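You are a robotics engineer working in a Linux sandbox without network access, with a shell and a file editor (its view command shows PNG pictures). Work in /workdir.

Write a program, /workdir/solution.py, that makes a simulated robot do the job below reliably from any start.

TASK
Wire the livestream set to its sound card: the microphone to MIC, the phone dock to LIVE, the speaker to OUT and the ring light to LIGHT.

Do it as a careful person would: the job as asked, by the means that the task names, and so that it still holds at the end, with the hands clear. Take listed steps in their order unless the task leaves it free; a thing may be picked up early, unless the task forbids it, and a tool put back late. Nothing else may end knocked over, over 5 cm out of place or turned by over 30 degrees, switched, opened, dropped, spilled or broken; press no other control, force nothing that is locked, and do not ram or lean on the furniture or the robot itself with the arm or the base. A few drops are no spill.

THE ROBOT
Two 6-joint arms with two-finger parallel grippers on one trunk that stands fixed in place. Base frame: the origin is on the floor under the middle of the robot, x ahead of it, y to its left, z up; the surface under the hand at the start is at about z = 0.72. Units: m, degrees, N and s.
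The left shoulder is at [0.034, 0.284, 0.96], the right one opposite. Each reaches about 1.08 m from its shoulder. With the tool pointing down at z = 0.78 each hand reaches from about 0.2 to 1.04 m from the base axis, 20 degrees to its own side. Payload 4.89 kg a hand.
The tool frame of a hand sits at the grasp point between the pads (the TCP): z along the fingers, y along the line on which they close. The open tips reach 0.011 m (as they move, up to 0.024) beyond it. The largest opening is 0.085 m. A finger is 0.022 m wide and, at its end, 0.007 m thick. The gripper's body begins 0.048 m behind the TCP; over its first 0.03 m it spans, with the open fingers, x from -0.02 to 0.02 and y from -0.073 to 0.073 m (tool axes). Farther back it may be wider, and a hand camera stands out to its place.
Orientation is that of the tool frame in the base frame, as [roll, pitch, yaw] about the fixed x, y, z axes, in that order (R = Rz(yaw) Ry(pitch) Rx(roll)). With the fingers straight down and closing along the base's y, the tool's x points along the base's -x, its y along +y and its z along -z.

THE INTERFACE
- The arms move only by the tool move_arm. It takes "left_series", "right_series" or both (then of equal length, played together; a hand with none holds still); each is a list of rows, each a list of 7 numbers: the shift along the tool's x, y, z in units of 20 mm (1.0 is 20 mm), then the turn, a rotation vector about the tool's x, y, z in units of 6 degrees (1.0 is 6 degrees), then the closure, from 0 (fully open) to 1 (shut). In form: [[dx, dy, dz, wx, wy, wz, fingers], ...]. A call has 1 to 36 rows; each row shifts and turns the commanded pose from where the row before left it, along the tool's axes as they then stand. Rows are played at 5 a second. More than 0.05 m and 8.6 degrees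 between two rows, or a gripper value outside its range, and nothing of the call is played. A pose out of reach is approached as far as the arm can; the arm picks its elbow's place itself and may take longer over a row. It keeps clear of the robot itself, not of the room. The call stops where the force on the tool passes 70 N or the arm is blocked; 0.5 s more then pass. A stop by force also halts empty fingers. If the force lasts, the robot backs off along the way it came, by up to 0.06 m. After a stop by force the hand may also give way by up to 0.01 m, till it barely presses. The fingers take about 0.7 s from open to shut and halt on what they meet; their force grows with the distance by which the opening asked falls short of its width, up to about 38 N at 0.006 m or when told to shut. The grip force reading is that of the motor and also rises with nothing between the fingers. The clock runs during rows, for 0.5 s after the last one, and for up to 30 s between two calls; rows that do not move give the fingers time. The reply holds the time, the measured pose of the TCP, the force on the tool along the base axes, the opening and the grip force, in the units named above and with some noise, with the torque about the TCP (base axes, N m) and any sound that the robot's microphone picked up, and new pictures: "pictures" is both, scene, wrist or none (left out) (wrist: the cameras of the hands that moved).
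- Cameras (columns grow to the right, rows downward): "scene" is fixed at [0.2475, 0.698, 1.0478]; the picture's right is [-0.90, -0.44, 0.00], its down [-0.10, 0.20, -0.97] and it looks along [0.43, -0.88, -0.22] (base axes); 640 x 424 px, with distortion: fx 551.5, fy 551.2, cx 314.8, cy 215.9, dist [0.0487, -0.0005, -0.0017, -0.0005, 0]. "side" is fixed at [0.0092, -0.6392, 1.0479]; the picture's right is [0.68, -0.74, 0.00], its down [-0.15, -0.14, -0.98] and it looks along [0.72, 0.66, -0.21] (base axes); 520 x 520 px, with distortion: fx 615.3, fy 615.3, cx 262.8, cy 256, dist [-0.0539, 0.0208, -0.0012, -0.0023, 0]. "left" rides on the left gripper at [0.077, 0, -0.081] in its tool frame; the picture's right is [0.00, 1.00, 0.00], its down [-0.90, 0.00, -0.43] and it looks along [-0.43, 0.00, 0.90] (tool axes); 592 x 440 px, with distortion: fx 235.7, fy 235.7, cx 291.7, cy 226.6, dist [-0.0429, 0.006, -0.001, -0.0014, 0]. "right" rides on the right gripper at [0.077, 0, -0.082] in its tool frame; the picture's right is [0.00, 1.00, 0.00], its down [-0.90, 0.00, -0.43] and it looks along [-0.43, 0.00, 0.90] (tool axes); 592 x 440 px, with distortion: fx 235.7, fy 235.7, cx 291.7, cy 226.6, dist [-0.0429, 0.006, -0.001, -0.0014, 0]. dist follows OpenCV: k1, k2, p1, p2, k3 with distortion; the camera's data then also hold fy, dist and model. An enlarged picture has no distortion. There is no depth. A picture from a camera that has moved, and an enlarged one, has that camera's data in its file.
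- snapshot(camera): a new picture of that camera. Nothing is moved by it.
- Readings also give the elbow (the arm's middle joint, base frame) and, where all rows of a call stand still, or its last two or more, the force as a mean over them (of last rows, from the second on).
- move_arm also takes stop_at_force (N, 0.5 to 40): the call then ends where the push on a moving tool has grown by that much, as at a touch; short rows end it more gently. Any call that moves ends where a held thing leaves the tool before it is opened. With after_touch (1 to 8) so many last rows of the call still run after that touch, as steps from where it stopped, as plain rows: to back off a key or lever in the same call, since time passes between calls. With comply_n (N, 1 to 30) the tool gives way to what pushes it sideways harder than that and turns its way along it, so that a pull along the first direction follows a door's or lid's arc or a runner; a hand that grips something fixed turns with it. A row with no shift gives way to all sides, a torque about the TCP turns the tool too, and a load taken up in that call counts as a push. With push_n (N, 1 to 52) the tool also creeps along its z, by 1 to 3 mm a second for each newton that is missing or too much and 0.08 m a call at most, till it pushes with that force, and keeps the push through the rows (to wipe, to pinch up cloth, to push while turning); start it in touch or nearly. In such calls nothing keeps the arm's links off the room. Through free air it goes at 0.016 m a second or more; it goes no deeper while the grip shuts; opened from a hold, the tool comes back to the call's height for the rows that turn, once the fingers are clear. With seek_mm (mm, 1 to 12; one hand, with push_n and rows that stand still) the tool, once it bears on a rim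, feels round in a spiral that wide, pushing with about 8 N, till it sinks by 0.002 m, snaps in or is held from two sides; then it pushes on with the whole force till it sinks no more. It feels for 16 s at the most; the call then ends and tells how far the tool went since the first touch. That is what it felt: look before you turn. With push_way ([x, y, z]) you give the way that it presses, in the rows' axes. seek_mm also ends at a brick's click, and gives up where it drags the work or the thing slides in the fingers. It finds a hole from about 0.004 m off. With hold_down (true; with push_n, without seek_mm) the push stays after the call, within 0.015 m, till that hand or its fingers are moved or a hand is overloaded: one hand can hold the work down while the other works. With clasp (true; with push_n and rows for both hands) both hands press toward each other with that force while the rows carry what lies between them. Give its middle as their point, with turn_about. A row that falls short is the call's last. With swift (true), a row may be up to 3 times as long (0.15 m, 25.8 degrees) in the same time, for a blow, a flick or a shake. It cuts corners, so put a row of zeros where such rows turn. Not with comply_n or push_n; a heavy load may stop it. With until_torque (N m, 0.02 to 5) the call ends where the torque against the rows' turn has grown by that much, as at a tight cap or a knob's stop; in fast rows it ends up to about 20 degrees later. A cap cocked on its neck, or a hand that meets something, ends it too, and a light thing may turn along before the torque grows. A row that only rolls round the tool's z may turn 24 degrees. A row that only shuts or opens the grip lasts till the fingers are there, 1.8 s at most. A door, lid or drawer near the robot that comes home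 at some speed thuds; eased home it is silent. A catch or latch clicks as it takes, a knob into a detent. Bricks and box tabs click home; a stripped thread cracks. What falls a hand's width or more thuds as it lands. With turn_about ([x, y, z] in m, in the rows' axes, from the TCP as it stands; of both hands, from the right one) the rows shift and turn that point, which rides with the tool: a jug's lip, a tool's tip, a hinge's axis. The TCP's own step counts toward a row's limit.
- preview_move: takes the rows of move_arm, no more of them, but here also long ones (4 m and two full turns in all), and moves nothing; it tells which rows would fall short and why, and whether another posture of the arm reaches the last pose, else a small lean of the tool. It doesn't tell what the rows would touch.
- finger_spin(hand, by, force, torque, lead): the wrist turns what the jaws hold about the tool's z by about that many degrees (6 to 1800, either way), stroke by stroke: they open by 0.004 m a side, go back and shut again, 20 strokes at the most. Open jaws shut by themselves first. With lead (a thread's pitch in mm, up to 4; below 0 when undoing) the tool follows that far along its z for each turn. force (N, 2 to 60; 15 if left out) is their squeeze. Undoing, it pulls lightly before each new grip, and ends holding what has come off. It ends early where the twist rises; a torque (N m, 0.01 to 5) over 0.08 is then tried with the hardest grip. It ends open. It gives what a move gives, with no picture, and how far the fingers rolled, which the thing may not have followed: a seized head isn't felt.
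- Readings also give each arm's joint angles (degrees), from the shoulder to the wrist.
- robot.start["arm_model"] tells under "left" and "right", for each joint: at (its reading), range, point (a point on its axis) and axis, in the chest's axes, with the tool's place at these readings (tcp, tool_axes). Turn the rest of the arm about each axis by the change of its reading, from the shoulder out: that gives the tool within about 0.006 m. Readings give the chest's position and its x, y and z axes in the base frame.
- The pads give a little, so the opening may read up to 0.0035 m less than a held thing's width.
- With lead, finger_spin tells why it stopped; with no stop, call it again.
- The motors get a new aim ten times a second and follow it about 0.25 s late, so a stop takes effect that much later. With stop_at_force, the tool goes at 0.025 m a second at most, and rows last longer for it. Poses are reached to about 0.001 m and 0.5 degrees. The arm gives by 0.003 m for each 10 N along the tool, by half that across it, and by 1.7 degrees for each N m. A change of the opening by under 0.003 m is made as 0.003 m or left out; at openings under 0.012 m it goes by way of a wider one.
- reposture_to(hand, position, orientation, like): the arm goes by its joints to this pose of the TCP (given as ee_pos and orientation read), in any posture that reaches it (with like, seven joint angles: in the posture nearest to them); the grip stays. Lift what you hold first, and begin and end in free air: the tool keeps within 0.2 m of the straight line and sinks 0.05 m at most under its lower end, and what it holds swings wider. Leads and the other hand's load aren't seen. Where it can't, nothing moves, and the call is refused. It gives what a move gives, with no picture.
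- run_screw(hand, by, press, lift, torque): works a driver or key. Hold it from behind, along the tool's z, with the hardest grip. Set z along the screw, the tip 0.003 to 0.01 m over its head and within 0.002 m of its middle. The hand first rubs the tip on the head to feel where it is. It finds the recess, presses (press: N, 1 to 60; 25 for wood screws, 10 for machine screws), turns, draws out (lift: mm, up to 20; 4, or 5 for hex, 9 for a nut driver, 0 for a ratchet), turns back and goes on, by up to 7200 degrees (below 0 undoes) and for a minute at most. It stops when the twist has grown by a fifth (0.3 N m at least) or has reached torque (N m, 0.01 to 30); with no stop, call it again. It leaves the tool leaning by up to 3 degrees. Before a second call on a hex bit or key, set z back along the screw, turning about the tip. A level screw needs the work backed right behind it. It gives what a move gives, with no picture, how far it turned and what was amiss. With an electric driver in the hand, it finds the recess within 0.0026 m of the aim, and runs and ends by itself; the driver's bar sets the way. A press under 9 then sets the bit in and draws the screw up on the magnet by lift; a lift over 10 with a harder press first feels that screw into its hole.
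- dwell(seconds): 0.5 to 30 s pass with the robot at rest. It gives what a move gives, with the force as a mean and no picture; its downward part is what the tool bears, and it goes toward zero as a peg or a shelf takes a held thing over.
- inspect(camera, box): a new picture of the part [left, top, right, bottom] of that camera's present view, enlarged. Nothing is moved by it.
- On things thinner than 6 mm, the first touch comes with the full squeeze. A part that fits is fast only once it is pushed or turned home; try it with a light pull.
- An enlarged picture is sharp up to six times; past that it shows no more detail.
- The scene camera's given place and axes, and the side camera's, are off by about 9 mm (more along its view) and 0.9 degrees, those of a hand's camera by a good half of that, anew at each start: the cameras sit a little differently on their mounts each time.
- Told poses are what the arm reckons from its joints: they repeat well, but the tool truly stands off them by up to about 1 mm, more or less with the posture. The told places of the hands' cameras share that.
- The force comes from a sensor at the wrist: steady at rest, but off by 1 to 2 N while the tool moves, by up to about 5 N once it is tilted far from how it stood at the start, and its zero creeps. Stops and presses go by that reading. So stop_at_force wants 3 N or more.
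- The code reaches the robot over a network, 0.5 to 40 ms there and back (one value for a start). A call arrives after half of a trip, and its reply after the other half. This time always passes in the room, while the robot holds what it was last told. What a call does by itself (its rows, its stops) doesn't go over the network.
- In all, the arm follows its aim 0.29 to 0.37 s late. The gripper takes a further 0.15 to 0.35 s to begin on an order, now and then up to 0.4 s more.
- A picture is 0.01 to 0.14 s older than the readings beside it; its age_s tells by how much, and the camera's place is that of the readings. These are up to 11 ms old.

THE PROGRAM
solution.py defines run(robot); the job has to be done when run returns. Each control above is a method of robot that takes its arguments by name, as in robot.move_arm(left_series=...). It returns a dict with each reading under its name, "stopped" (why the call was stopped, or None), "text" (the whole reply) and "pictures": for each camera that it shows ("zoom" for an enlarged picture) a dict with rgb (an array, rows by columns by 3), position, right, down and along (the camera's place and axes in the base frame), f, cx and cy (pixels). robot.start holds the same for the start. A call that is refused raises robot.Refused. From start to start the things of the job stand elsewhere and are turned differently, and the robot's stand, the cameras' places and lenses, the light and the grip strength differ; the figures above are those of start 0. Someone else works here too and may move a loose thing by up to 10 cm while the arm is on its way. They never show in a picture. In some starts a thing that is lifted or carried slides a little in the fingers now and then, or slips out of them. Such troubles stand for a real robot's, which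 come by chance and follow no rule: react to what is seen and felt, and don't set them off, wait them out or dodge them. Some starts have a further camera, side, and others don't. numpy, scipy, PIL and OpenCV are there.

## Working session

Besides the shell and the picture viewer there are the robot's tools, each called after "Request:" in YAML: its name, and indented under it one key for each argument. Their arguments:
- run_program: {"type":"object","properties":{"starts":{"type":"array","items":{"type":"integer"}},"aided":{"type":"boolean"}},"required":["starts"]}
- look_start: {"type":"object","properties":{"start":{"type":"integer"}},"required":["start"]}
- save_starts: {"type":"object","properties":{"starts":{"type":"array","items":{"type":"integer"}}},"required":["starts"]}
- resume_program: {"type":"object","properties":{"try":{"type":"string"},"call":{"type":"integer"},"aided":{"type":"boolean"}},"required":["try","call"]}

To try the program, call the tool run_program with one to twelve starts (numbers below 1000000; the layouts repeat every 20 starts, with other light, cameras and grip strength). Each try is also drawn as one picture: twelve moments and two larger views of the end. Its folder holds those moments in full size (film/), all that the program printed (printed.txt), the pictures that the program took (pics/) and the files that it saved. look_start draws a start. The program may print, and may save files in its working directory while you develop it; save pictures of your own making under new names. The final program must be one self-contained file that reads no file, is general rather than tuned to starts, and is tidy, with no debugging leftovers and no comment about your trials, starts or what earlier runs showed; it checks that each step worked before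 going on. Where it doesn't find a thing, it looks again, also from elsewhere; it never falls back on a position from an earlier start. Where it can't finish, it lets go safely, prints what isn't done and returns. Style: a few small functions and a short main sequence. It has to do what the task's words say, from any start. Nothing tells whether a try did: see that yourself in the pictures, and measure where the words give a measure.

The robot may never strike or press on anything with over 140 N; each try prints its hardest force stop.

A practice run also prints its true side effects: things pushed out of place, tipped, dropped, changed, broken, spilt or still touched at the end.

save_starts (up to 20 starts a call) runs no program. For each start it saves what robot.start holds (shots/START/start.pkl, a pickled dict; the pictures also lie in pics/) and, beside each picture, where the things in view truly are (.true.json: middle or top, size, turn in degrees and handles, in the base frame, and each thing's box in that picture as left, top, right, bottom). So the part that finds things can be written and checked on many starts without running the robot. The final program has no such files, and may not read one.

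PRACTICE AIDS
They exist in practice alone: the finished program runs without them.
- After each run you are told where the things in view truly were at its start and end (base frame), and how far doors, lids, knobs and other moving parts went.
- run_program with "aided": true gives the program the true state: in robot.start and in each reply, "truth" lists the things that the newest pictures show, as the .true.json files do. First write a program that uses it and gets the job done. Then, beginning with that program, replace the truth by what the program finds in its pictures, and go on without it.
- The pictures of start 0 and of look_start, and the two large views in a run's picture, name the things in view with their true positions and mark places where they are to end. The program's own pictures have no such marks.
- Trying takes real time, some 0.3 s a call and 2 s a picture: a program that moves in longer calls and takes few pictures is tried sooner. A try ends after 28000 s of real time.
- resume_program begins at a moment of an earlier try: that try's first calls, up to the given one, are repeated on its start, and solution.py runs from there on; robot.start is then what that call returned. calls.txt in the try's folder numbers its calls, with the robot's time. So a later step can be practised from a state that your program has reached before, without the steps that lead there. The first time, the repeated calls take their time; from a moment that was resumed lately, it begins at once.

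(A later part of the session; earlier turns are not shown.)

```bash
cd /workdir && ls && cp core.py core_v7_wip.py && cat core.py
```

```text
base.py
body.py
brief.sh
cal0.py
core.py
core_v1.py
core_v2.py
core_v3.py
core_v4.py
core_v5.py
core_v6.py
core_v7_rear.py
debug.py
ev.py
ev2.pkl
ev2.py
exp2.py
exp3.py
explib.py
faults.py
final.sh
final_v5.py
final_v6.py
geo.py
lg.sh
log.txt
mkres.py
mont.py
off.py
pics
plans.py
pre.py
raws.py
rows.pkl
runs
shots
solution.py
start0
state.py
survey_main.py
t1.py
t2.py
t3.py
t4.py
t5.py
t6.py
t7.py
t8.py
t9.py
v
vis.py
weak.py
x_push.py
"""Wires the livestream set to its sound card with the right hand.

Work is done in the set's frame: the origin is on the table under the card's middle socket,
x points into the sockets, y along the set toward the microphone, z up. Units: m, degrees, N.
"""
from collections import namedtuple
from itertools import product

import cv2
import numpy as np
from scipy.optimize import least_squares
from scipy.spatial.transform import Rotation

End = namedtuple("End", "name y colour width height pin")  # a socket and the plug that belongs in it
Spot = namedtuple("Spot", "point heading score")           # a plug's body as seen on the table
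Hold = namedtuple("Hold", "point heading widths play")     # a place for the fingers, and what they may find

LEADS = [(End("MIC", 0.072, "red", 0.015, 0.015, 0.030), End("microphone", 0.250, "red", 0.015, 0.015, 0.030)),
         (End("dock", 0.152, "white", 0.014, 0.010, 0.007), End("LIVE", 0.036, "white", 0.014, 0.010, 0.007)),
         (End("speaker", -0.155, "yellow", 0.012, 0.012, 0.014), End("OUT", -0.036, "yellow", 0.012, 0.012, 0.014)),
         (End("LIGHT", -0.072, "black", 0.017, 0.011, 0.010), End("ring light", -0.252, "black", 0.012, 0.012, 0.010))]
ENDS = [end for lead in LEADS for end in lead]
BODY, CABLE_WIDTH, CABLE_REACH = 0.028, 0.003, 0.26
TABLE_Z, SOCKET_Z, DISC_RADIUS = 0.72, 0.036, 0.010
PADS = np.array([(0.0275, 0.036 * i, 0.061) for i in range(-2, 3)])
PAD_HUES = [46, 133, 275, 203, 4]

LOOKOUTS = [(0.58, -0.05), (0.55, -0.20), (0.70, -0.20), (0.50, 0.15), (0.45, -0.05), (0.55, -0.35)]
PAD_VIEWS = [(0.0, 0.20, 0, -10), (0.0, 0.16, 35, 15), (0.0, 0.16, -35, 15), (0.0, 0.14, 0, 45)]
DISC_VIEWS = [(0.17, 0.11, -35, 30), (0.10, 0.08, 0, 10), (0.03, 0.11, 40, 30), (0.0, 0.12, 0, 45),
              (-0.05, 0.11, -40, 30), (-0.12, 0.08, 0, 10), (-0.18, 0.11, 35, 30)]
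FAR_END = np.array([-0.12, -0.31, 0.06])
LEAN, MAX_HEADING, WRIST_RANGE, MAX_OPENING = 15, 135, 165, 0.085
MM = 0.001
X, Y, Z = np.eye(3)


class Trouble(Exception):
    """A step did not work."""


# ---------------------------------------------------------------- geometry

def turn(axes, degrees):
    return Rotation.from_euler(axes, degrees, degrees=True).as_matrix()


def tool(heading=0.0, lean=0.0):
    """Tool axes with the fingers down, their tips leaning toward the heading."""
    return turn("yz", [-lean, heading]) @ np.diag([-1.0, 1.0, -1.0])


def ahead(place, distance):
    return place.point + distance * turn("z", place.heading)[:, 0]


def clearance(heading):
    """How far from the set the fingers must stay for the hand to clear it."""
    return np.interp(abs(heading), [15, 45, 90, MAX_HEADING], [0.02, 0.06, 0.085, 0.155])


def socket(end):
    return np.array([0.0, end.y, SOCKET_Z])


def span(a, b):
    """Distance as seen from above."""
    return np.linalg.norm((a - b)[..., :2], axis=-1)


def grid(xs, ys, zs):
    return np.stack(np.meshgrid(xs, ys, zs, indexing="ij"), -1).squeeze()


def ramp(value, low, high):
    return np.clip((value - low) / (high - low), 0, 1).astype(np.float32)


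PLAN = grid(np.arange(-0.29, 0.0, MM), np.arange(-0.42, 0.37, MM), 0.005)
TABLE = (PLAN[..., 0] > -0.248) & (PLAN[..., 0] < -0.010) & (PLAN[..., 1] < 0.340)


def cell(point):
    return tuple(np.rint((point - PLAN[0, 0])[:2] / MM).astype(int).clip(0, np.subtract(TABLE.shape, 1)))


def least(cost):
    """The point on the table where a map over the plan is lowest."""
    return PLAN[np.unravel_index(cost.argmin(), cost.shape)] * [1, 1, 0]


class View:
    """A hand camera's picture, placed in the set's frame and corrected for the camera's true mount."""

    def __init__(self, picture, frame=np.zeros(4), mount=np.zeros(6)):
        told = np.column_stack([picture["right"], picture["down"], picture["along"]])
        self.picture = picture
        self.position = (picture["position"] + told @ mount[:3] - frame[:3]) @ turn("z", frame[3])
        self.axes = turn("z", -frame[3]) @ told @ turn("xyz", mount[3:])

    def pixels(self, points):
        p = self.picture
        local = (points - self.position) @ self.axes
        x, y = np.moveaxis(local[..., :2] / np.maximum(local[..., 2:], MM), -1, 0)
        k1, k2, p1, p2, _ = p.get("dist", np.zeros(5))
        r2 = x * x + y * y
        gain = 1 + k1 * r2 + k2 * r2 * r2
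        u = p["f"] * (x * gain + 2 * p1 * x * y + p2 * (r2 + 2 * x * x)) + p["cx"]
        v = p["f"] * (y * gain + 2 * p2 * x * y + p1 * (r2 + 2 * y * y)) + p["cy"]
        return np.stack([u, v], -1)

    def sample(self, points):
        """Colours at a grid of points; zero outside the picture."""
        image = cv2.GaussianBlur(np.maximum(self.picture["rgb"], 1).astype(np.float32), (0, 0), 0.6)
        return cv2.remap(image, self.pixels(points).astype(np.float32), None, cv2.INTER_LINEAR)


class Arm:
    """One arm, moved in a frame given by its origin and heading in the base frame."""

    def __init__(self, robot, side):
        self.robot, self.side, self.reply = robot, side, robot.start
        self.frame, self.mount, self.opening = np.zeros(4), np.zeros(6), MAX_OPENING

    def reading(self, name):
        return np.array(self.reply[f"{self.side}_{name}"])

    @property
    def position(self):
        return (self.reading("ee_pos") - self.frame[:3]) @ turn("z", self.frame[3])

    @property
    def axes(self):
        return turn("z", -self.frame[3]) @ turn("xyz", self.reading("orientation"))

    @property
    def force(self):
        return self.reading("force") @ turn("z", self.frame[3])

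    def can_face(self, heading):
        present = np.degrees(np.arctan2(-self.axes[0, 1], self.axes[1, 1]))
        return abs(heading) <= MAX_HEADING and abs(self.reading("joint angles")[-1] + present - heading) < WRIST_RANGE

    def play(self, rows, **options):
        """Plays the rows; false if they were stopped."""
        for i in range(0, len(rows), 36):
            series = [[*map(float, row), float(1 - self.opening / MAX_OPENING)] for row in rows[i:i + 36]]
            self.reply = self.robot.move_arm(**{f"{self.side}_series": series}, **options)
            if self.reply["stopped"]:
                return False
        return True

    def go(self, position, axes=None, step=0.03, **options):
        shift, start = position - self.position, self.axes
        spin = Rotation.from_matrix(np.eye(3) if axes is None else start.T @ axes).as_rotvec(degrees=True)
        count = int(max(np.linalg.norm(shift) / step, np.linalg.norm(spin) / 7)) + 1
        frames = [start @ Rotation.from_rotvec(spin * i / count, degrees=True).as_matrix() for i in range(count)]
        return self.play([np.r_[shift @ frame / 0.02, spin / 6] / count for frame in frames], **options)

    def rise(self, height):
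        if self.position[2] < height:
            self.go(np.r_[self.position[:2], height])

    def feel(self, position, axes=None, limit=5):
        """Goes slowly and gives up at a light touch."""
        if np.linalg.norm(position - self.position) < 0.002:
            return self.go(position, axes)
        return self.go(position, axes, step=0.01, stop_at_force=limit)

    def grip(self, opening):
        self.opening = min(opening, MAX_OPENING)
        self.play(np.zeros((4, 6)))
        return float(self.reading("finger_gap"))

    def look(self, box=None):
        if box is None:
            picture = self.robot.snapshot(camera=self.side)["pictures"][self.side]
        else:
            picture = self.robot.inspect(camera=self.side, box=box)["pictures"]["zoom"]
        return View(picture, self.frame, self.mount)


# ---------------------------------------------------------------- finding the set

def find_pads(picture):
    """The sound card's row of five coloured pads in the base frame, or None."""
    view, step = View(picture), 0.002
    offsets = np.arange(-0.6, 0.6, step)
    points = grid(view.position[0] + 0.2 + offsets, view.position[1] + offsets, TABLE_Z + PADS[0, 2])
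    cast = picture["rgb"].mean((0, 1)).astype(np.float32)
    balanced = view.sample(points) / 255 * cast.mean() / cast
    hue, saturation, value = np.moveaxis(cv2.cvtColor(balanced, cv2.COLOR_RGB2HSV), -1, 0)
    vivid = ramp(saturation * value, 0, 0.15)
    pads = [cv2.blur(vivid * (np.abs((hue - pad + 180) % 360 - 180) < 22), (7, 7)) for pad in PAD_HUES]
    middles = np.argwhere(pads[2] >= 0.5 * pads[2].max())[:5000, None]
    across = turn("z", np.arange(360))[:, :2, 1] / step
    places = [np.rint(middles + y * across).astype(int).clip(0, len(offsets) - 1).reshape(-1, 2) for y in PADS[:, 1]]
    scores = np.prod([pad[tuple(at.T)] for pad, at in zip(pads, places)], 0)
    if scores.max() < 0.2:
        return None
    near = [span(points, points[tuple(at[scores.argmax()])]) < 0.02 for at in places]
    return np.array([np.average(points[m], 0, pad[m] ** 2) for pad, m in zip(pads, near)])


def find_disc(view, end):
    """The pixel at the middle of the grey disc around a socket, or None."""
    sight = socket(end) - view.position
    if sight[0] < 0.5 * np.linalg.norm(sight):
        return None
    step, half = 0.00025, 48
    radius = np.hypot(*np.mgrid[-half:half + 1, -half:half + 1]) * step
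    disc = ((radius < DISC_RADIUS) != (end.name == "dock")).astype(np.float32)  # the dock is lighter than its disc
    rim = (np.abs(radius - DISC_RADIUS) < 0.002).astype(np.float32)
    offsets = np.arange(-0.02, 0.02, step)
    points = socket(end) + grid(0.0, offsets, offsets)
    scores = cv2.matchTemplate(view.sample(points).mean(-1), disc, cv2.TM_CCOEFF_NORMED, mask=rim)
    scores[~(np.abs(scores) < 1)] = 0
    i, j = np.unravel_index(scores.argmax(), scores.shape)
    return view.pixels(points[i + half, j + half]) if scores[i, j] > 0.72 else None


def sight_pads(view):
    pads = find_pads(view.picture)
    return [] if pads is None else list(zip(PADS, View(view.picture).pixels(pads)))


def sight_discs(view):
    found = [(socket(end), find_disc(view, end)) for end in ENDS]
    return [(point, pixel) for point, pixel in found if pixel is not None]


def calibrate(arm, poses, sight):
    """Fits the set's frame and the camera's mount to landmarks seen from several poses; counts those that agree."""
    seen = []
    for y, z, heading, lean in poses:
        arm.go([0, y, z] + turn("z", heading) @ [-0.1, 0, 0], tool(heading, lean))
        view = arm.look()
        seen += [(view.picture, point, pixel) for point, pixel in sight(view)]

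    def misfit(x):
        errors = [View(picture, x[:4], x[4:]).pixels(point) - pixel for picture, point, pixel in seen]
        return np.r_[np.ravel(errors), x[4:7] / 0.01, x[7:]]

    fit = least_squares(misfit, np.r_[arm.frame, arm.mount], loss="soft_l1", f_scale=0.5, x_scale="jac")
    arm.frame, arm.mount = fit.x[:4], fit.x[4:]
    note("calibrated", np.sum(np.hypot(*fit.fun[:-6].reshape(-1, 2).T) < 1.5), len(seen), arm.frame, arm.mount)
    return np.sum(np.hypot(*fit.fun[:-6].reshape(-1, 2).T) < 1.5)


def find_set(arm):
    """Puts the arm into the set's frame."""
    for x, y in LOOKOUTS:
        arm.frame, arm.mount = np.zeros(4), np.zeros(6)
        arm.rise(1.1)
        arm.go([x, y, 1.1], tool(0, LEAN))
        pads = find_pads(arm.look().picture)
        if pads is None:
            continue
        across = pads[-1] - pads[0]
        heading = np.degrees(np.arctan2(-across[0], across[1]))
        arm.frame = np.r_[pads[2] - turn("z", heading) @ PADS[2], heading]
        arm.go([-0.1, 0, 0.38], tool())
        if calibrate(arm, PAD_VIEWS, sight_pads) >= 10 and calibrate(arm, DISC_VIEWS, sight_discs) >= 18:
            return
    raise Trouble("the sound card was not found")


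# ---------------------------------------------------------------- finding plugs and cables

def lead_covers(view):
    """For each lead's colour, how far each cell of the plan is covered by it, judged against the bare table."""
    plan = view.sample(PLAN)
    seen = TABLE & (cv2.erode(plan[..., 0], np.ones((5, 5))) > 0)
    table = np.median(plan[seen], 0)
    alike = seen & (np.ptp(np.log((plan + 8) / (table + 8)), axis=-1) < 0.12)
    bare = cv2.medianBlur(np.where(alike[..., None], plan, table).astype(np.uint8), 51)
    r, g, b = np.moveaxis(np.log((plan + 8) / (bare + 8.0)), -1, 0)
    light, grey = (r + g + b) / 3, cv2.GaussianBlur((r + b) / 2 - g, (0, 0), 0.8)
    covers = {"red": ramp(r - g, 0.35, 0.75),
              "yellow": ramp(g - b, 0.25, 0.55) * ramp(r - g, 0.8, 0.5) * ramp(light, -0.9, -0.6),
              "white": ramp(light, 0.04, 0.16) * ramp(grey, 0.015, 0.04) * ramp(r - b, 0.18, 0.12),
              "black": np.maximum(ramp(light, -0.1, -0.25) * ramp(grey, 0.02, 0.06), ramp(light, -0.6, -1.0))}
    covers["black"] *= 1 - cv2.dilate(covers["red"] + covers["yellow"], np.ones((5, 5))).clip(0, 1)
    return {colour: cover * seen for colour, cover in covers.items()}


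def match(cover, heading, *boxes):
    """Weighted mean cover in boxes (weight, back, front, inner, outer) on both sides of a heading, at each cell."""
    offsets = np.arange(-45, 46) * MM
    along, across = np.moveaxis(grid(offsets, offsets, 0.0) @ turn("z", heading)[:, :2], -1, 0)
    stencil = 0
    for weight, back, front, inner, outer in boxes:
        inside = (ramp(np.minimum(along - back, front - along), -MM / 2, MM / 2)
                  * ramp(np.minimum(np.abs(across) - inner, outer - np.abs(across)), -MM / 2, MM / 2))
        stencil = stencil + weight * inside / inside.sum()
    return cv2.filter2D(cover, -1, stencil)


def find_plugs(cover, end):
    """Places where a body of this plug's size has its cable behind it and bare table around it."""
    half, side = BODY / 2, end.width / 2
    shape = [(0.8, -half, half, -1, side), (0.2, -half - 0.02, -half, -1, 0.002),
             (-0.6, -half, half, side + MM, side + 0.004), (-0.2, half + MM, half + 0.006, -1, side),
             (-0.2, -half - 0.005, -half - MM, 0.0045, side + 0.002)]
    headings = np.arange(-180, 180, 5)
    scores = np.stack([match(cover, heading, *shape) - 0.05 * (abs(heading) > 100) for heading in headings])
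    best, found = scores.max(0), []
    while best.max() > 0.5 and len(found) < 4:
        point = least(-best)
        found.append(Spot(point, headings[scores[(..., *cell(point))].argmax()], best.max()))
        best[span(PLAN, point) < 0.02] = 0
    return found


def cables(cover, shortest=0.04):
    """The cover without its short pieces, such as bright pins and glints on the table."""
    _, labels, boxes, _ = cv2.connectedComponentsWithStats((cover > 0.5).astype(np.uint8))
< truncated lines 372-391 >
...nd)
                    if all(span(spot.point, point) > 0.03 for point in seated)]
                   for end in lead if end not in self.done]
        choices = [[option] for option in sum(options, [])]
        choices += [pair for pair in product(*options) if span(pair[0][1].point, pair[-1][1].point) > 0.015]
        return dict(max(choices, default=[], key=lambda c: sum(spot.score + spot.point[1] * end.y for end, spot in c)))

    def confirm(self, lead, guess, rough):
        """The end and spot of a plug that was seen roughly here, or None. Its size overrules the guess."""
        found = [(end, spot) for end in lead if end not in self.done
                 for spot in find_plugs(self.covers[end.colour], end) if span(spot.point, rough.point) < 0.015]
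        return max(found, default=None, key=lambda plug: (plug[1].score, plug[0] == guess))

    def arch_distance(self, target=None):
        """Distance from the arches and what they enclose; the inside of one that spans the target's socket is free."""
        zone = np.zeros(TABLE.shape, np.uint8)
        for a, b in filter(self.done.issuperset, LEADS):
            cable = (cables(self.covers[a.colour]) > 0) & (np.abs(PLAN[..., 1] - (a.y + b.y) / 2) < 0.13)
            zone[cable] = 1
            if target is None or (target.y - a.y) * (target.y - b.y) > 0:
                outline = np.vstack([np.argwhere(cable), cell(socket(a)), cell(socket(b))])
                cv2.fillConvexPoly(zone, cv2.convexHull(outline[:, ::-1].astype(np.int32)), 1)
        return distance_from(zone)

    def threaded(self, lead):
        """Whether a lead with both ends loose runs through an arch that it need not cross."""
        cable = cables(self.covers[lead[0].colour])
        return self.done.isdisjoint(lead) and all(cable[self.arch_distance(end) == 0].sum() > 30 for end in lead)

    def finger_room(self, colour, heading, width, play, attempt=0):
        """Where the fingers can come down around something this wide and meet no other lead, nor the hand the set."""
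        inner, outer = width / 2 + MM, width / 2 + play + 0.009
        load = (match(self.others(colour), heading, (1, -0.013, 0.013, inner, outer))
                + match(self.covers[colour], heading, (1, -0.013, 0.013, inner + 0.003, outer)))
        return (load < 0.015 * 1.4 ** attempt) & (PLAN[..., 0] < -clearance(heading)) & self.arm.can_face(heading)

    def under_arch(self, end, spot):
        arches = self.arch_distance(end)
        return arches[cell(ahead(spot, BODY / 2 + end.pin))] < 0.008 or arches[cell(ahead(spot, -0.01))] < 0.025

    def plug_hold(self, lead, end, spot, attempt):
        """A hold on the plug's body, or None. Later attempts allow more clutter, and a skew that closing takes out."""
        arches, widths = self.arch_distance(end), [other.width for other in lead if other not in self.done]
        if arches[cell(ahead(spot, BODY / 2 + end.pin))] < 0.008:
            return None
        for skew, play in product((0, 12, 24) if attempt >= 3 else (0,), (0.0055, 0.0035)):
            heading, extra = spot.heading - skew * np.sign(spot.heading), BODY * np.sin(np.radians(skew))
            room = self.finger_room(end.colour, heading, max(widths) + extra, play, attempt) & (arches > 0.025)
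            for shift in (-0.004, -0.007, -0.001, -0.010, 0.002):
                if room[cell(ahead(spot, shift))]:
                    return Hold(ahead(spot, shift), heading, widths, play + extra / 2)
        return None

    def cable_hold(self, colour, near):
        """The nearest hold on a straight, free stretch of cable."""
        cable, clear, holds = cables(self.covers[colour]), self.arch_distance() > 0.025, []
        for heading in range(-85, 90, 10):
            line = match(cable, heading, (1, -0.012, 0.012, -1, 0.0015))
            fits = (line > 0.6) & clear & self.finger_room(colour, heading, CABLE_WIDTH, 0.006)
            cost = np.where(fits, span(PLAN, near) - 0.02 * line, 1)
            holds.append((cost.min(), heading, least(cost)))
        cost, heading, point = min(holds)
        if cost > 0.15:
            raise Trouble("no free stretch of cable")
        return Hold(point, heading, [CABLE_WIDTH], 0.006)

    def lead_in_way(self, end, spot):
        """The colour of a loose lead that lies against this plug, or None."""
        loose = [a.colour for a, b in LEADS if a.colour != end.colour and self.done.isdisjoint((a, b))]
        return next((c for c in loose if distance_from(cables(self.covers[c]))[cell(spot.point)] < 0.028), None)

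    def free_shift(self, lead, spot, hold, swing, attempt):
        """A drag that takes a plug to bare table, with its lead neither pulled taut nor over the edge."""
        spring = 0.025 * len(self.done.intersection(lead))  # a lead with one end in springs back
        room = np.minimum(distance_from(self.others(lead[0].colour)), self.arch_distance() - 0.01 - spring)
        shifts = (PLAN - spot.point) * [1, 1, 0]
        fits = (PLAN[..., 0] > -0.19) & (PLAN[..., 0] < -max(0.07, clearance(spot.heading + swing) + 0.01))
        fits &= hold.point[0] + shifts[..., 0] < -clearance(hold.heading + swing)
        for x, y, _ in (plug.point for plug in self.loose_plugs(lead).values()):
            fits &= (shifts[..., 0] >= min(0, -0.2 - x)) & (np.abs(shifts[..., 1] + y) < 0.32)
        for end in self.done.intersection(lead):
            fits &= span(hold.point + shifts, socket(end)) < CABLE_REACH - span(hold.point, spot.point)
        if not fits.any():
            raise Trouble("no place to drag the plug to")
        length, wanted = span(PLAN, spot.point), 0 if swing else min(0.02 + spring + 0.008 * attempt, 0.08)
        cost = length + 0.4 * np.abs(shifts[..., 1]) + 2 * shifts[..., 0].clip(0)
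        cost += 5 * (wanted - length).clip(0) + 10 * (0.032 - room).clip(0)
        return least(np.where(fits, cost, np.inf)) - spot.point


def overview(arm, done, y):
    arm.rise(0.1)
    arm.go([-0.11, y, 0.25], tool())
    return Scene(arm, done)


def close_view(arm, done, y):
    arm.go([-0.083, y, 0.2], tool())
    return Scene(arm, done, [126, 0, 458, 248])


def search(arm, lead, done):
    """An overview and the lead's loose plugs in it; looks from further places while there are none."""
    for y in (-0.03, -0.22, 0.15, 0.0):
        scene = overview(arm, done, y)
        plugs = scene.loose_plugs(lead)
        if plugs:
            break
    return scene, plugs


# ---------------------------------------------------------------- handling leads

def take(arm, hold):
    """Grips with the fingers' heels just above the hold's point and checks the width of what they hold."""
    axes = tool(hold.heading, LEAN)
    position = ahead(hold, -0.011) + MM * Z - axes @ [0.011, 0, 0.024]
    arm.opening = max(hold.widths) + 2 * hold.play
    arm.go(position + 0.07 * Z - 0.03 * X * (hold.point[0] > -0.06), axes)
    arm.go(position + 0.045 * Z)
    if not arm.feel(position + 0.002 * Z, axes, 4):
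        raise Trouble("something is in the fingers' way")
    arm.go(position, axes)
    gap = arm.grip(0)
    note("  took", gap, arm.position - position, arm.force)
    if all(abs(gap - width) > 0.0017 for width in hold.widths):
        raise Trouble(f"the fingers missed and closed to {gap:.4f} m")
    return position


def let_go(arm):
    """Opens the fingers a little and draws them back."""
    if arm.opening == 0:
        arm.grip(arm.reading("finger_gap") + 0.008)
    if arm.position[2] < 0.1:
        arm.feel(arm.position - 0.05 * arm.axes[:, 2], limit=8)


def drag(arm, hold, shift, swing=0):
    """Pulls a lead over the table by its cable, first away from the set, then along it."""
    note("  drag", hold.point, hold.heading, "by", shift, swing)
    position = take(arm, hold)
    turned = tool(hold.heading + swing, LEAN)
    path = [(position + 0.006 * Z, None), (position + shift * X + 0.006 * Z, None),
            (position + shift + 0.006 * Z, turned), (position + shift + 0.002 * Z, turned)]
    if not all(arm.feel(*pose, limit=4) for pose in path):
        raise Trouble("the lead caught while it was dragged")


def wiggle(arm, end):
    """Twists a round plug to and fro, or rocks a flat one, so that it creeps in before it slides in the grip."""
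    axis = X if end.width == end.height else Z / 4
    rows = np.outer([1, 1, -1, -1, -1, -1, 1, 1], np.r_[0, 0, 0, axis @ arm.axes])
    return arm.play(rows, turn_about=((socket(end) - arm.position) @ arm.axes).tolist())


def push_home(arm, end, travel, most, stiff=np.inf):
    """Pushes straight in, step by step, and takes the load off again; true if the plug was heard to snap in."""
    deepest, rest, home = arm.position[0] + travel, arm.force[0], False
    for _ in range(30):
        moved = arm.go(arm.position + 0.0025 * X)
        home |= "snap" in arm.reply["text"]
        trace(arm, deepest, rest)
        if moved and not home and rest - arm.force[0] > stiff:
            moved = wiggle(arm, end)
            home = "snap" in arm.reply["text"]
            trace(arm, deepest, rest, "w")
        if not moved or rest - arm.force[0] > (12 if home else most) or arm.position[0] > deepest:
            break
    trace(arm, home)
    for _ in range(6):
        if rest - arm.force[0] > 3:
            arm.go(arm.position - (rest - arm.force[0]) / 7000 * X)
    return home


def insert(arm, end, tip, threaded):
    """Carries the held plug, whose tip is given in the tool's frame, over the arches and into its socket.

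    A threaded lead is first drawn out of the arches, so that it does not end linked with them.
    """
    axes = tool(0, LEAN)
    mouth = socket(end) - axes @ tip
    over = mouth - 0.008 * X + 0.025 * Z
    detour = [(FAR_END, tool(-60, LEAN))] if threaded else []
    path = [(np.r_[arm.position[:2], over[2]], None), *detour, (over, axes), (mouth - 0.008 * X, axes)]
    if not all(arm.feel(*pose) for pose in path):
        raise Trouble("the plug caught or slipped on the way")
    arm.go(mouth - 0.004 * X, axes)
    held_picture(arm, "pre")
    if not push_home(arm, end, end.pin + 0.010, most=40, stiff=14):
        raise Trouble("the plug did not go in")


def set_down(arm, end, height):
    """Draws the held plug clear of the set and lowers it to the table."""
    arm.go(np.minimum(arm.position, [-0.045 - end.pin, np.inf, np.inf]), step=0.005)
    arm.feel(np.r_[arm.position[:2], height + 0.002], limit=3)


def plug_in(arm, lead, guess, spot, hold, threaded):
    """Takes a plug to the socket that its width fits, and returns that end; sets it down if it does not go in."""
    note("  hold", guess.name, *hold, "THREADED" * int(threaded))
    position = take(arm, hold)
    end = min(lead, key=lambda other: (abs(other.width - arm.reading("finger_gap")), other != guess))
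    tip = ahead(hold, span(hold.point, ahead(spot, BODY / 2 + end.pin))) + end.height / 2 * Z
    try:
        insert(arm, end, (tip - arm.position) @ arm.axes * [1, 0, 1], threaded)
    except Trouble:
        if arm.reading("finger_gap") > CABLE_WIDTH:
            set_down(arm, end, position[2])
        raise
    return end


def press_home(arm, end):
    """Feels for a plug in the socket and presses it home, as leads tug at each other; false if there is none."""
    note("  press", end.name)
    arm.rise(0.08)
    try:
        take(arm, Hold(socket(end) - [BODY / 2 + 0.007, 0, end.height / 2], 0, [end.width], 0.008))
        push_home(arm, end, 0.008, most=25)
        return True
    except Trouble as trouble:
        print(f"{end.name} socket: {trouble}")
        return False
    finally:
        let_go(arm)


# ---------------------------------------------------------------- the job

def draw_in(arm, whole, colour):
    """Pulls a lead's outermost stretch toward the set, to bring out a plug that is hidden or over the table's edge."""
    cable = cables(whole.covers[colour]) > 0
    if not cable.any():
        raise Trouble("the lead was not seen")
    stretch = least(np.where(cable, PLAN[..., 0], 0)) + 0.05 * X
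    hold = close_view(arm, whole.done, stretch[1]).cable_hold(colour, stretch)
    drag(arm, hold, min(0.07, -hold.point[0] - clearance(hold.heading)) * X)


def make_room(arm, whole, near, lead, end, spot, attempt):
    """Drags another lead off the plug, or the plug out into the open."""
    other = near.lead_in_way(end, spot)
    if other and attempt % 3 < 2 and not near.under_arch(end, spot):
        drag(arm, near.cable_hold(other, spot.point), -0.06 * Y)
    else:
        hold = near.cable_hold(end.colour, ahead(spot, -0.035))
        swing = 0 if arm.can_face(spot.heading) else -np.sign(spot.heading) * max(50, abs(spot.heading) - 95)
        drag(arm, hold, whole.free_shift(lead, spot, hold, swing, attempt), swing)


def advance(arm, lead, done, attempt, stuck):
    """Plugs in one end of the lead, or else makes room at one. A plug under an arch is seen to first."""
    whole, plugs = search(arm, lead, done)
    if not plugs:
        draw_in(arm, whole, lead[0].colour)
        return
    covered = {end: spot for end, spot in plugs.items() if attempt < 3 and whole.under_arch(end, spot)}
    blocked = []
    for guess, rough in (covered or plugs).items():
        near = close_view(arm, done, rough.point[1])
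        plug = near.confirm(lead, guess, rough)
        plan_picture(near, {plug[0].name: plug[1]} if plug else {})
        hold = plug and not stuck and near.plug_hold(lead, *plug, attempt)
        if hold:
            done.add(plug_in(arm, lead, *plug, hold, whole.threaded(lead)))
            return
        if plug or stuck:
            blocked.append((near, plug or (guess, rough)))
    if not blocked:
        raise Trouble("the plug was gone at a closer look")
    near, plug = blocked[0]
    make_room(arm, whole, near, lead, *plug, attempt)


def wire(arm, lead, done):
    """Works on a lead until both its ends are in."""
    troubles, stuck = 0, False
    for attempt in range(12):
        if done.issuperset(lead):
            break
        try:
            advance(arm, lead, done, attempt, stuck)
            stuck = False
        except Trouble as trouble:
            note("  TROUBLE", trouble)
            print(f"{lead[0].colour} lead: {trouble}")
            troubles += 1
            stuck = troubles % 3 == 0
        let_go(arm)


def run(robot):
    spare, arm, done = Arm(robot, "left"), Arm(robot, "right"), set()
    try:
        spare.rise(1.12)
        spare.go([0.35, 0.55, 1.12])
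        find_set(arm)
        for _ in range(3):
            for lead in LEADS:
                wire(arm, lead, done)
            done = {end for end in ENDS if press_home(arm, end)}
            if done.issuperset(ENDS):
                break
        arm.rise(0.25)
    except (Trouble, robot.Refused) as trouble:
        print(trouble)
        let_go(arm)
    missing = [end.name for end in ENDS if end not in done]
    print("Not plugged in: " + ", ".join(missing) if missing else "All four leads are plugged in.")
```

```bash
cd /workdir && cat debug.py faults.py final.sh lg.sh brief.sh; ls runs | tail -20
```

```text
# ---- development aids
import pickle as _pickle
_LOG = open("log.txt", "w"); _VIEWS = []; _ROBOT = []; _TRACE = []
def note(*a):
    np.set_printoptions(precision=4, suppress=True, linewidth=200)
    print(f"[{len(_VIEWS):3d}]", *[round(float(x), 4) if isinstance(x, (float, np.floating)) else x for x in a], file=_LOG, flush=True)
def said(arm):
    return [l for l in arm.reply["text"].split("\n") if not l.startswith(("left", "right", "chest", "t:"))]
def trace(arm, a, rest=None, w=''):
    if rest is None:
        note("  push", "SNAP" if a else "FAIL", "peak", max(f for _, f, _ in _TRACE), *[f"{x:.0f}:{f}{s}" for x, f, s in _TRACE[-6:]]); _TRACE.clear()
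    else:
        _TRACE.append(((arm.position[0] - a + 0.006) * 1000, round(rest - arm.force[0]), w + "!" * ("snap" in arm.reply["text"])))
_look = Arm.look
def _logged(self, box=None):
    view = _look(self, box)
    _VIEWS.append(dict(picture=view.picture, rig=self.frame, mount=self.mount, position=self.position, axes=self.axes, truth=_ROBOT[0].last.get("truth"), tag=""))
    return view
Arm.look = _logged
def held_picture(arm, tag):
    if tag == "pre":
        arm.look([236, 205, 348, 325]); _VIEWS[-1]["tag"] = tag
def plan_picture(maps, spot):
    _VIEWS[-1]["tag"] = "close"; note("  sees", {k: (v.point[:2].round(3).tolist(), int(v.heading), round(float(v.score), 2)) for k, v in spot.items()})
class _Spy:
    def __init__(s, robot): s.robot, s.start, s.last, s.calls, s.Refused = robot, robot.start, robot.start, 0, robot.Refused
    def __getattr__(s, name):
        def call(**k):
            s.last = getattr(s.robot, name)(**k); s.calls += 1
            if "right_ee_pos" in s.last: s.moved = s.last
            if s.last.get("stopped"): note("     stop in call", s.calls, s.last["stopped"][:130])
            heard = [l for l in s.last["text"].split("\n") if l.startswith("heard") and l != "heard: snap"]
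            if heard: note("     call", s.calls, heard)
            return s.last
        return call
def _verdict():
    d = _VIEWS[-1]; out = []
    for t in d["truth"] or []:
        if t["name"].endswith("plug"):
            c = (np.array(t["centre"]) - np.r_[d["rig"][:2], 0.72]) @ turn("z", d["rig"][3])
            end = min(ENDS, key=lambda e: abs(e.y - c[1]))
            ok = abs(end.y - c[1]) < 0.002 and abs(c[2] - SOCKET_Z) < 0.002
            out.append(f"{t['name'][0]}:{end.name}({c[0]*1000:.0f},{(t['yaw']-d['rig'][3])%180-90:.0f})" if ok else f"{t['name'][0]}:LOOSE{(c*1000).round().astype(int)}")
    note("VERDICT", *out)
_run = run
def run(robot):
    _ROBOT.append(_Spy(robot))
    try:
        _run(_ROBOT[0])
        a = Arm(_ROBOT[0], "right"); a.reply = _ROBOT[0].moved; a.frame, a.mount = _VIEWS[-1]["rig"], _VIEWS[-1]["mount"]
        overview(a, set(), -0.03)
    finally:
        _verdict(); _pickle.dump(_VIEWS, open("views.pkl", "wb"))


# ---- injected faults
_push = push_home; _COUNT = {}
def push_home(arm, end, travel, most, stiff=np.inf):
    _COUNT[end] = _COUNT.get(end, 0) + 1
    if most == 40 and _COUNT[end] == 1:
        hang = (ENDS.index(end) + int(arm.frame[1] < -0.03 or arm.frame[3] > 45)) % 2
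        note("  FAULT", "hang" if hang else "drop")
        if hang: _push(arm, end, travel, 7)
        arm.grip(0.03); let_go(arm); arm.grip(0)
        return False
    return _push(arm, end, travel, most, stiff)
def print(*a, _print=print, **k):
    if "file" in k or "lugged in" in str(a[0]): _print(*a, **k)
#!/bin/bash
grep -v '^ *\(note\|trace\|held_picture\|plan_picture\)(' core.py > solution.py
python3 -c "import solution" && awk 'length>120{print FILENAME": "FNR": "length}' solution.py; wc solution.py
#!/bin/bash
grep -v "  press \|  plug \|calibrated\|  took" runs/$1/log.txt | sed -e "s/stopped in row \([0-9]*\) (right hand): the force on the tool changed.*/FEEL row \1/; s/  */ /g; s/0\.\([0-9]\)/.\1/g; s/'//g" | cut -c1-${2:-150}
#!/bin/bash
grep -v "sees\|took\|calibrated\|  press \|stop in call" runs/$1/log.txt | sed -E 's/^\[ *([0-9]+)\] +hold ([a-zA-Z ]+) \[ *([-0-9.]+)[^]]*\] (-?[0-9.]+).*/|\1 \2 \3 \4/; s/^\[ *([0-9]+)\] +drag.*/|\1 drag/; s/^\[[ 0-9]*\] +//; s/push SNAP peak ([0-9]+).*/SNAP\1/; s/push FAIL peak ([0-9]+).*/p\1/; s/TROUBLE the plug did not go in//' | tr '\n' ' '; echo
026_start21515
026_start21616
026_start21717
026_start21818
026_start21919
027_start21111
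027_start21212
027_start6505
028_start6505
029_start6505
030_start6505
031_start21212
031_start64
031_start79
032_start6505
033_start66
034_start21212
034_start64
034_start6505
034_start79
```

```bash
cd /workdir && ./lg.sh 034_start21212 190
```

```text
[ 14] sees {MIC: ([-.09, .192], -10, .93)}
[ 14] hold MIC [-.0939 .1927 0. ] -10 [.015, .015] .0055 
[ 15] FAULT drop
[ 15] TROUBLE the plug did not go in
[ 17] sees {MIC: ([-.037, .073], -10, .87)}
[ 17] hold MIC [-.0409 .0737 0. ] -10 [.015, .015] .0055 
[ 18] push FAIL peak 32 -0:29 2:23w 2:29 5:23w 5:27 6:25w
[ 18] TROUBLE the plug did not go in
[ 20] sees {MIC: ([-.094, .077], -15, .95)}
[ 20] hold MIC [-.095 .0773 0. ] -15 [.015, .015] .0055 
[ 21] push FAIL peak 42 6:30 6:28w 6:35 6:33w 6:42 6:41w
[ 21] stop in call 162 FEEL row 3
[ 21] TROUBLE the plug did not go in
[ 23] sees {MIC: ([-.07, .076], -5, .92)}
[ 24] sees {microphone: ([-.082, .229], 30, .93)}
[ 24] drag [-.142 .064 0. ] 25 by [-0. -.06 -0. ] 0
[ 26] sees {MIC: ([-.07, .077], 0, .92)}
[ 26] hold MIC [-.074 .077 0. ] 0 [.015, .015] .0055 
[ 27] push FAIL peak 34 -2:0w -2:9 -0:11 3:11 5:12 7:12
[ 27] stop in call 229 FEEL row 3
[ 27] TROUBLE the plug did not go in
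[ 29] sees {MIC: ([-.052, .072], 0, .93)}
[ 29] hold MIC [-.056 .072 0. ] 0 [.015, .015] .0055 
[ 30] push FAIL peak 27 -4:13 -1:14 1:14 3:6w 4:12 6:14
[ 30] stop in call 276 FEEL row 3
[ 30] TROUBLE the plug did not go in
[ 32] sees {MIC: ([-.051, .074], 5, .93)}
[ 32] hold MIC [-.055 .0737 0. ] 5 [.015, .015] .0055 
[ 33] push FAIL peak 25 -1:13 2:14 4:6w 4:12 6:14 8:11w
[ 33] stop in call 324 FEEL row 3
[ 33] TROUBLE the plug did not go in
[ 35] sees {MIC: ([-.052, .076], 5, .91)}
[ 36] sees {microphone: ([-.077, .224], 30, .94)}
[ 36] drag [-.087 .073 0. ] -5 by [-.076 0. 0. ] 0
[ 38] sees {MIC: ([-.133, .071], 0, .96)}
[ 38] hold MIC [-.137 .071 0. ] 0 [.015, .015] .0055 
[ 39] push SNAP peak 18 -3:10w -2:17 0:9w 0:17 3:9w! 3:16
[ 41] sees {microphone: ([-.089, .206], 35, .95)}
[ 41] hold microphone [-.0923 .2037 0. ] 35 [.015] .0055 
[ 42] FAULT hang
[ 42] push FAIL peak 9 -20:0 -18:3 -16:3 -13:3 -12:6 -10:9
[ 42] TROUBLE the plug did not go in
[ 44] sees {}
[ 44] TROUBLE the plug was gone at a closer look
[ 46] sees {}
[ 46] TROUBLE the plug was gone at a closer look
[ 48] sees {dock: ([-.047, .04], 10, .9)}
[ 48] hold dock [-.0509 .0393 0. ] 10 [.014, .014] .0055 
[ 49] FAULT drop
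[ 49] TROUBLE the plug did not go in
[ 51] sees {dock: ([-.033, .164], 15, .93)}
[ 51] hold dock [-.0311 .1645 0. ] 15 [.014, .014] .0055 
[ 52] push FAIL peak 42 0:34 1:33w 1:38 2:36w 2:42 2:41w
[ 52] TROUBLE the plug did not go in
[ 54] sees {dock: ([-.047, .153], 5, .91)}
[ 54] hold dock [-.051 .1527 0. ] 5 [.014, .014] .0055 
[ 55] push FAIL peak 40 0:40 5:28w 5:34 6:34w 6:40 6:37w
[ 55] TROUBLE the plug did not go in
[ 57] sees {dock: ([-.046, .152], 5, .91)}
[ 58] sees {LIVE: ([-.039, .01], -25, .89)}
[ 58] drag [-.081 .149 0. ] 5 by [-.04 .019 0. ] 0
[ 58] stop in call 546 FEEL row 5
[ 58] TROUBLE the lead caught while it was dragged
[ 58] stop in call 548 FEEL row 5
[ 58] stop in call 550 stopped in row 4 (right hand): the force on the tool passed its limit at 85 N (the readings are from after the stop); the commande
[ 59] stop in call 552 stopped in row 4 (right hand): the held thing left the tool; the commanded pose is now the measured one
[ 60] sees {dock: ([-.062, .028], 5, .92)}
[ 60] hold dock [-.066 .0277 0. ] 5 [.014, .014] .0055 
[ 61] push SNAP peak 16 -4:3 -3:7 -2:11 -1:16 -1:14w 2:12!
[ 63] sees {}
[ 63] TROUBLE the plug was gone at a closer look
[ 65] sees {}
[ 65] TROUBLE the plug was gone at a closer look
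[ 67] sees {}
[ 67] drag [-.028 .15 0. ] 5 by [-.101 .002 0. ] 0
[ 67] stop in call 590 FEEL row 3
[ 67] TROUBLE something is in the fingers way
[ 70] sees {}
[ 70] TROUBLE the plug was gone at a closer look
[ 72] sees {}
[ 72] TROUBLE the plug was gone at a closer look
[ 74] sees {}
[ 74] drag [-.074 .191 0. ] -55 by [-.101 0. 0. ] 0
[ 74] stop in call 612 FEEL row 5
[ 74] TROUBLE the lead caught while it was dragged
[ 76] sees {LIVE: ([-.066, .171], -30, .91)}
[ 76] hold LIVE [-.0695 .173 0. ] -30 [.014] .0055 
[ 77] FAULT hang
[ 77] push FAIL peak 11 -9:1 -7:0 -5:2 -3:6 -2:11
[ 77] TROUBLE the plug did not go in
[ 79] sees {speaker: ([-.059, -.148], 0, .91)}
[ 79] hold speaker [-.063 -.148 0. ] 0 [.012, .012] .0055 
[ 80] FAULT drop
[ 80] TROUBLE the plug did not go in
[ 82] sees {speaker: ([-.037, -.153], 5, .93)}
[ 82] hold speaker [-.041 -.1533 0. ] 5 [.012, .012] .0055 
[ 83] push SNAP peak 21 -3:7 -2:12 -1:16 0:14w 0:21 3:14w!
[ 85] sees {OUT: ([-.044, -.06], 5, .91)}
[ 85] hold OUT [-.048 -.0603 0. ] 5 [.012] .0055 
[ 86] FAULT hang
[ 86] push FAIL peak 8 -16:0 -14:0 -11:0 -9:3 -8:8
[ 86] TROUBLE the plug did not go in
[ 88] sees {OUT: ([-.024, -.036], 0, .76)}
[ 88] hold OUT [-.028 -.036 0. ] 0 [.012] .0055 
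[ 88] stop in call 726 FEEL row 2
[ 88] TROUBLE the plug caught or slipped on the way
[ 90] sees {OUT: ([-.042, -.035], 20, .93)}
[ 90] drag [-.075 -.047 0. ] 15 by [-.077 0. 0. ] 0
[ 92] sees {OUT: ([-.131, -.018], 55, .97)}
[ 92] hold OUT [-.1333 -.0213 0. ] 55 [.012] .0055 
[ 93] push SNAP peak 14 -7:4 -5:6 -4:10 -3:14 -0:9w 0:13!
[ 95] sees {LIGHT: ([-.164, -.156], 10, .83)}
[ 95] hold LIGHT [-.1679 -.1567 0. ] 10 [.017, .012] .0055 
[ 96] FAULT drop
[ 96] TROUBLE the plug did not go in
[ 98] sees {LIGHT: ([-.026, -.073], 0, .9)}
[ 98] hold LIGHT [-.03 -.073 0. ] 0 [.017, .012] .0055 
[ 99] push SNAP peak 16 -6:12 -4:15 -4:15w -1:15 0:9w! 1:16
[101] sees {ring light: ([-.132, -.24], -65, .91)}
[101] hold ring light [-.1337 -.2364 0. ] -65 [.012] .0055 
[102] FAULT hang
[102] push FAIL peak 8 -12:0 -9:0 -7:2 -5:5 -4:8
[102] TROUBLE the plug did not go in
[104] sees {}
[104] TROUBLE the plug was gone at a closer look
[106] sees {}
[106] drag [-.05 -.246 0. ] -15 by [-.077 0. 0. ] 0
[106] stop in call 865 FEEL row 2
[106] TROUBLE the lead caught while it was dragged
[106] call 869 [heard: thud]
[108] sees {ring light: ([-.042, -.18], -10, .85)}
[108] TROUBLE no place to drag the plug to
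[110] sees {ring light: ([-.043, -.18], -10, .86)}
[110] drag [-.135 -.155 0. ] -25 by [-.028 .075 0. ] 0
[112] sees {ring light: ([-.078, -.134], -15, .91)}
[112] drag [-.167 -.101 0. ] -35 by [.007 .069 0. ] 0
[114] sees {}
[114] TROUBLE the plug was gone at a closer look
[116] sees {}
[116] drag [-.165 -.109 0. ] -35 by [ .014 -.043 0. ] 0
[118] sees {}
[118] TROUBLE the plug was gone at a closer look
[120] sees {}
[120] TROUBLE the plug was gone at a closer look
[120] push FAIL peak 30 -2:6 -2:12 -1:18 -1:24 -1:30
[120] push FAIL peak 14 -2:6 -0:12 2:12 5:11 6:14
[120] push FAIL peak 30 -2:6 -2:13 -1:17 -1:24 -1:30
[120] stop in call 991 stopped in row 1 (right hand): the held thing left the tool; the commanded pose is now the measured one
[120] push FAIL peak 13 -2:7 -2:13 5:0
[120] push FAIL peak 26 -2:7 -2:16 -0:17 0:26
[120] push FAIL peak 26 -2:7 -1:13 -1:19 -0:25 1:26
[120] push FAIL peak 30 -2:7 -2:14 -1:21 -1:30
[122] sees {}
[122] TROUBLE the plug was gone at a closer look
[124] sees {}
[124] TROUBLE the plug was gone at a closer look
[126] sees {}
[126] TROUBLE the plug was gone at a closer look
[128] sees {}
[128] TROUBLE no place to drag the plug to
[130] sees {}
[130] TROUBLE the plug was gone at a closer look
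[132] sees {}
[132] TROUBLE the plug was gone at a closer look
[134] sees {}
[134] TROUBLE no place to drag the plug to
[136] sees {}
[136] TROUBLE the plug was gone at a closer look
[138] sees {}
[138] TROUBLE the plug was gone at a closer look
[140] sees {}
[140] TROUBLE no place to drag the plug to
[142] sees {}
[142] TROUBLE the plug was gone at a closer look
[144] sees {}
[144] TROUBLE the plug was gone at a closer look
[144] push FAIL peak 27 -2:6 -2:13 -2:18 -2:27
[144] push FAIL peak 26 -2:8 -2:15 -2:21 -1:26
[144] push FAIL peak 28 -2:7 -2:14 -2:22 -2:28
[144] push FAIL peak 27 -2:7 -2:14 -2:20 -1:27
[144] push FAIL peak 26 -2:6 -2:13 -2:19 -1:26
[144] push FAIL peak 30 -2:7 -2:15 -2:23 -1:30
[146] sees {LIVE: ([-.068, .065], -65, .91)}
[146] TROUBLE no free stretch of cable
[148] sees {LIVE: ([-.069, .066], -65, .92)}
[148] TROUBLE no free stretch of cable
[150] sees {LIVE: ([-.068, .065], -65, .93)}
[150] drag [-.133 .155 0. ] -35 by [-.014 -.027 0. ] 0
[150] stop in call 1226 FEEL row 2
[150] TROUBLE the lead caught while it was dragged
[150] stop in call 1228 FEEL row 6
[150] call 1230 [heard: pop]
[152] sees {LIVE: ([-.065, .131], -10, .94)}
[152] drag [-.141 .141 0. ] -5 by [-.006 -.098 0. ] 0
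[154] sees {LIVE: ([-.071, .055], 10, .89)}
[154] drag [-.13 .063 0. ] -55 by [-.058 .02 0. ] 0
[156] sees {LIVE: ([-.121, .064], 0, .83)}
[156] hold LIVE [-.125 .064 0. ] 0 [.014] .0055 
[156] stop in call 1268 FEEL row 5
[156] TROUBLE something is in the fingers way
[158] sees {LIVE: ([-.121, .064], 0, .83)}
[158] hold LIVE [-.125 .064 0. ] 0 [.014] .0055 
[158] stop in call 1277 FEEL row 5
[158] TROUBLE something is in the fingers way
[160] sees {LIVE: ([-.121, .064], 0, .84)}
[160] hold LIVE [-.125 .064 0. ] 0 [.014] .0055 
[160] stop in call 1286 FEEL row 5
[160] TROUBLE something is in the fingers way
[162] sees {LIVE: ([-.121, .065], 5, .83)}
[162] drag [-.185 .081 0. ] -55 by [ .046 -.034 0. ] 0
[164] sees {LIVE: ([-.085, .062], 15, .87)}
[164] hold LIVE [-.0889 .061 0. ] 15 [.014] .0055 
[165] push SNAP peak 16 -2:10 -1:14 -1:15w 1:16 3:10w! 3:15
[167] sees {}
[167] TROUBLE the plug was gone at a closer look
[169] sees {}
[169] TROUBLE the plug was gone at a closer look
[172] sees {ring light: ([-.062, -.165], -10, .91)}
[172] drag [-.147 -.144 0. ] -15 by [-.024 .056 0. ] 0
[174] sees {ring light: ([-.089, -.127], -20, .9)}
[174] drag [-.166 -.097 0. ] -25 by [ .018 -.072 0. ] 0
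[176] sees {ring light: ([-.105, -.179], -40, .95)}
[176] hold ring light [-.1081 -.1764 0. ] -40 [.012] .0055 
[177] push SNAP peak 17 -7:2 -6:6 -4:10 -2:11 -0:11! 0:17
[177] push FAIL peak 26 -2:6 -2:12 -2:21 -0:25 2:26
[177] push FAIL peak 25 -2:6 -2:12 -1:21 -1:25
[177] push FAIL peak 29 -2:7 -2:14 -2:23 -1:29
[177] push FAIL peak 26 -2:6 -2:15 -1:23 -1:26
[177] push FAIL peak 26 -2:7 -2:14 -2:23 -1:26
[177] push FAIL peak 28 -2:7 -2:16 -2:22 -1:28
[177] push FAIL peak 26 -2:7 -2:14 -2:20 -0:26
[178] VERDICT r:microphone(1,1) r:MIC(1,0) w:LOOSE[-71 -33 8] w:LIVE(-11,0) y:OUT(-7,0) y:speaker(-7,0) b:LIGHT(-10,0) b:ring light(-10,0)
```

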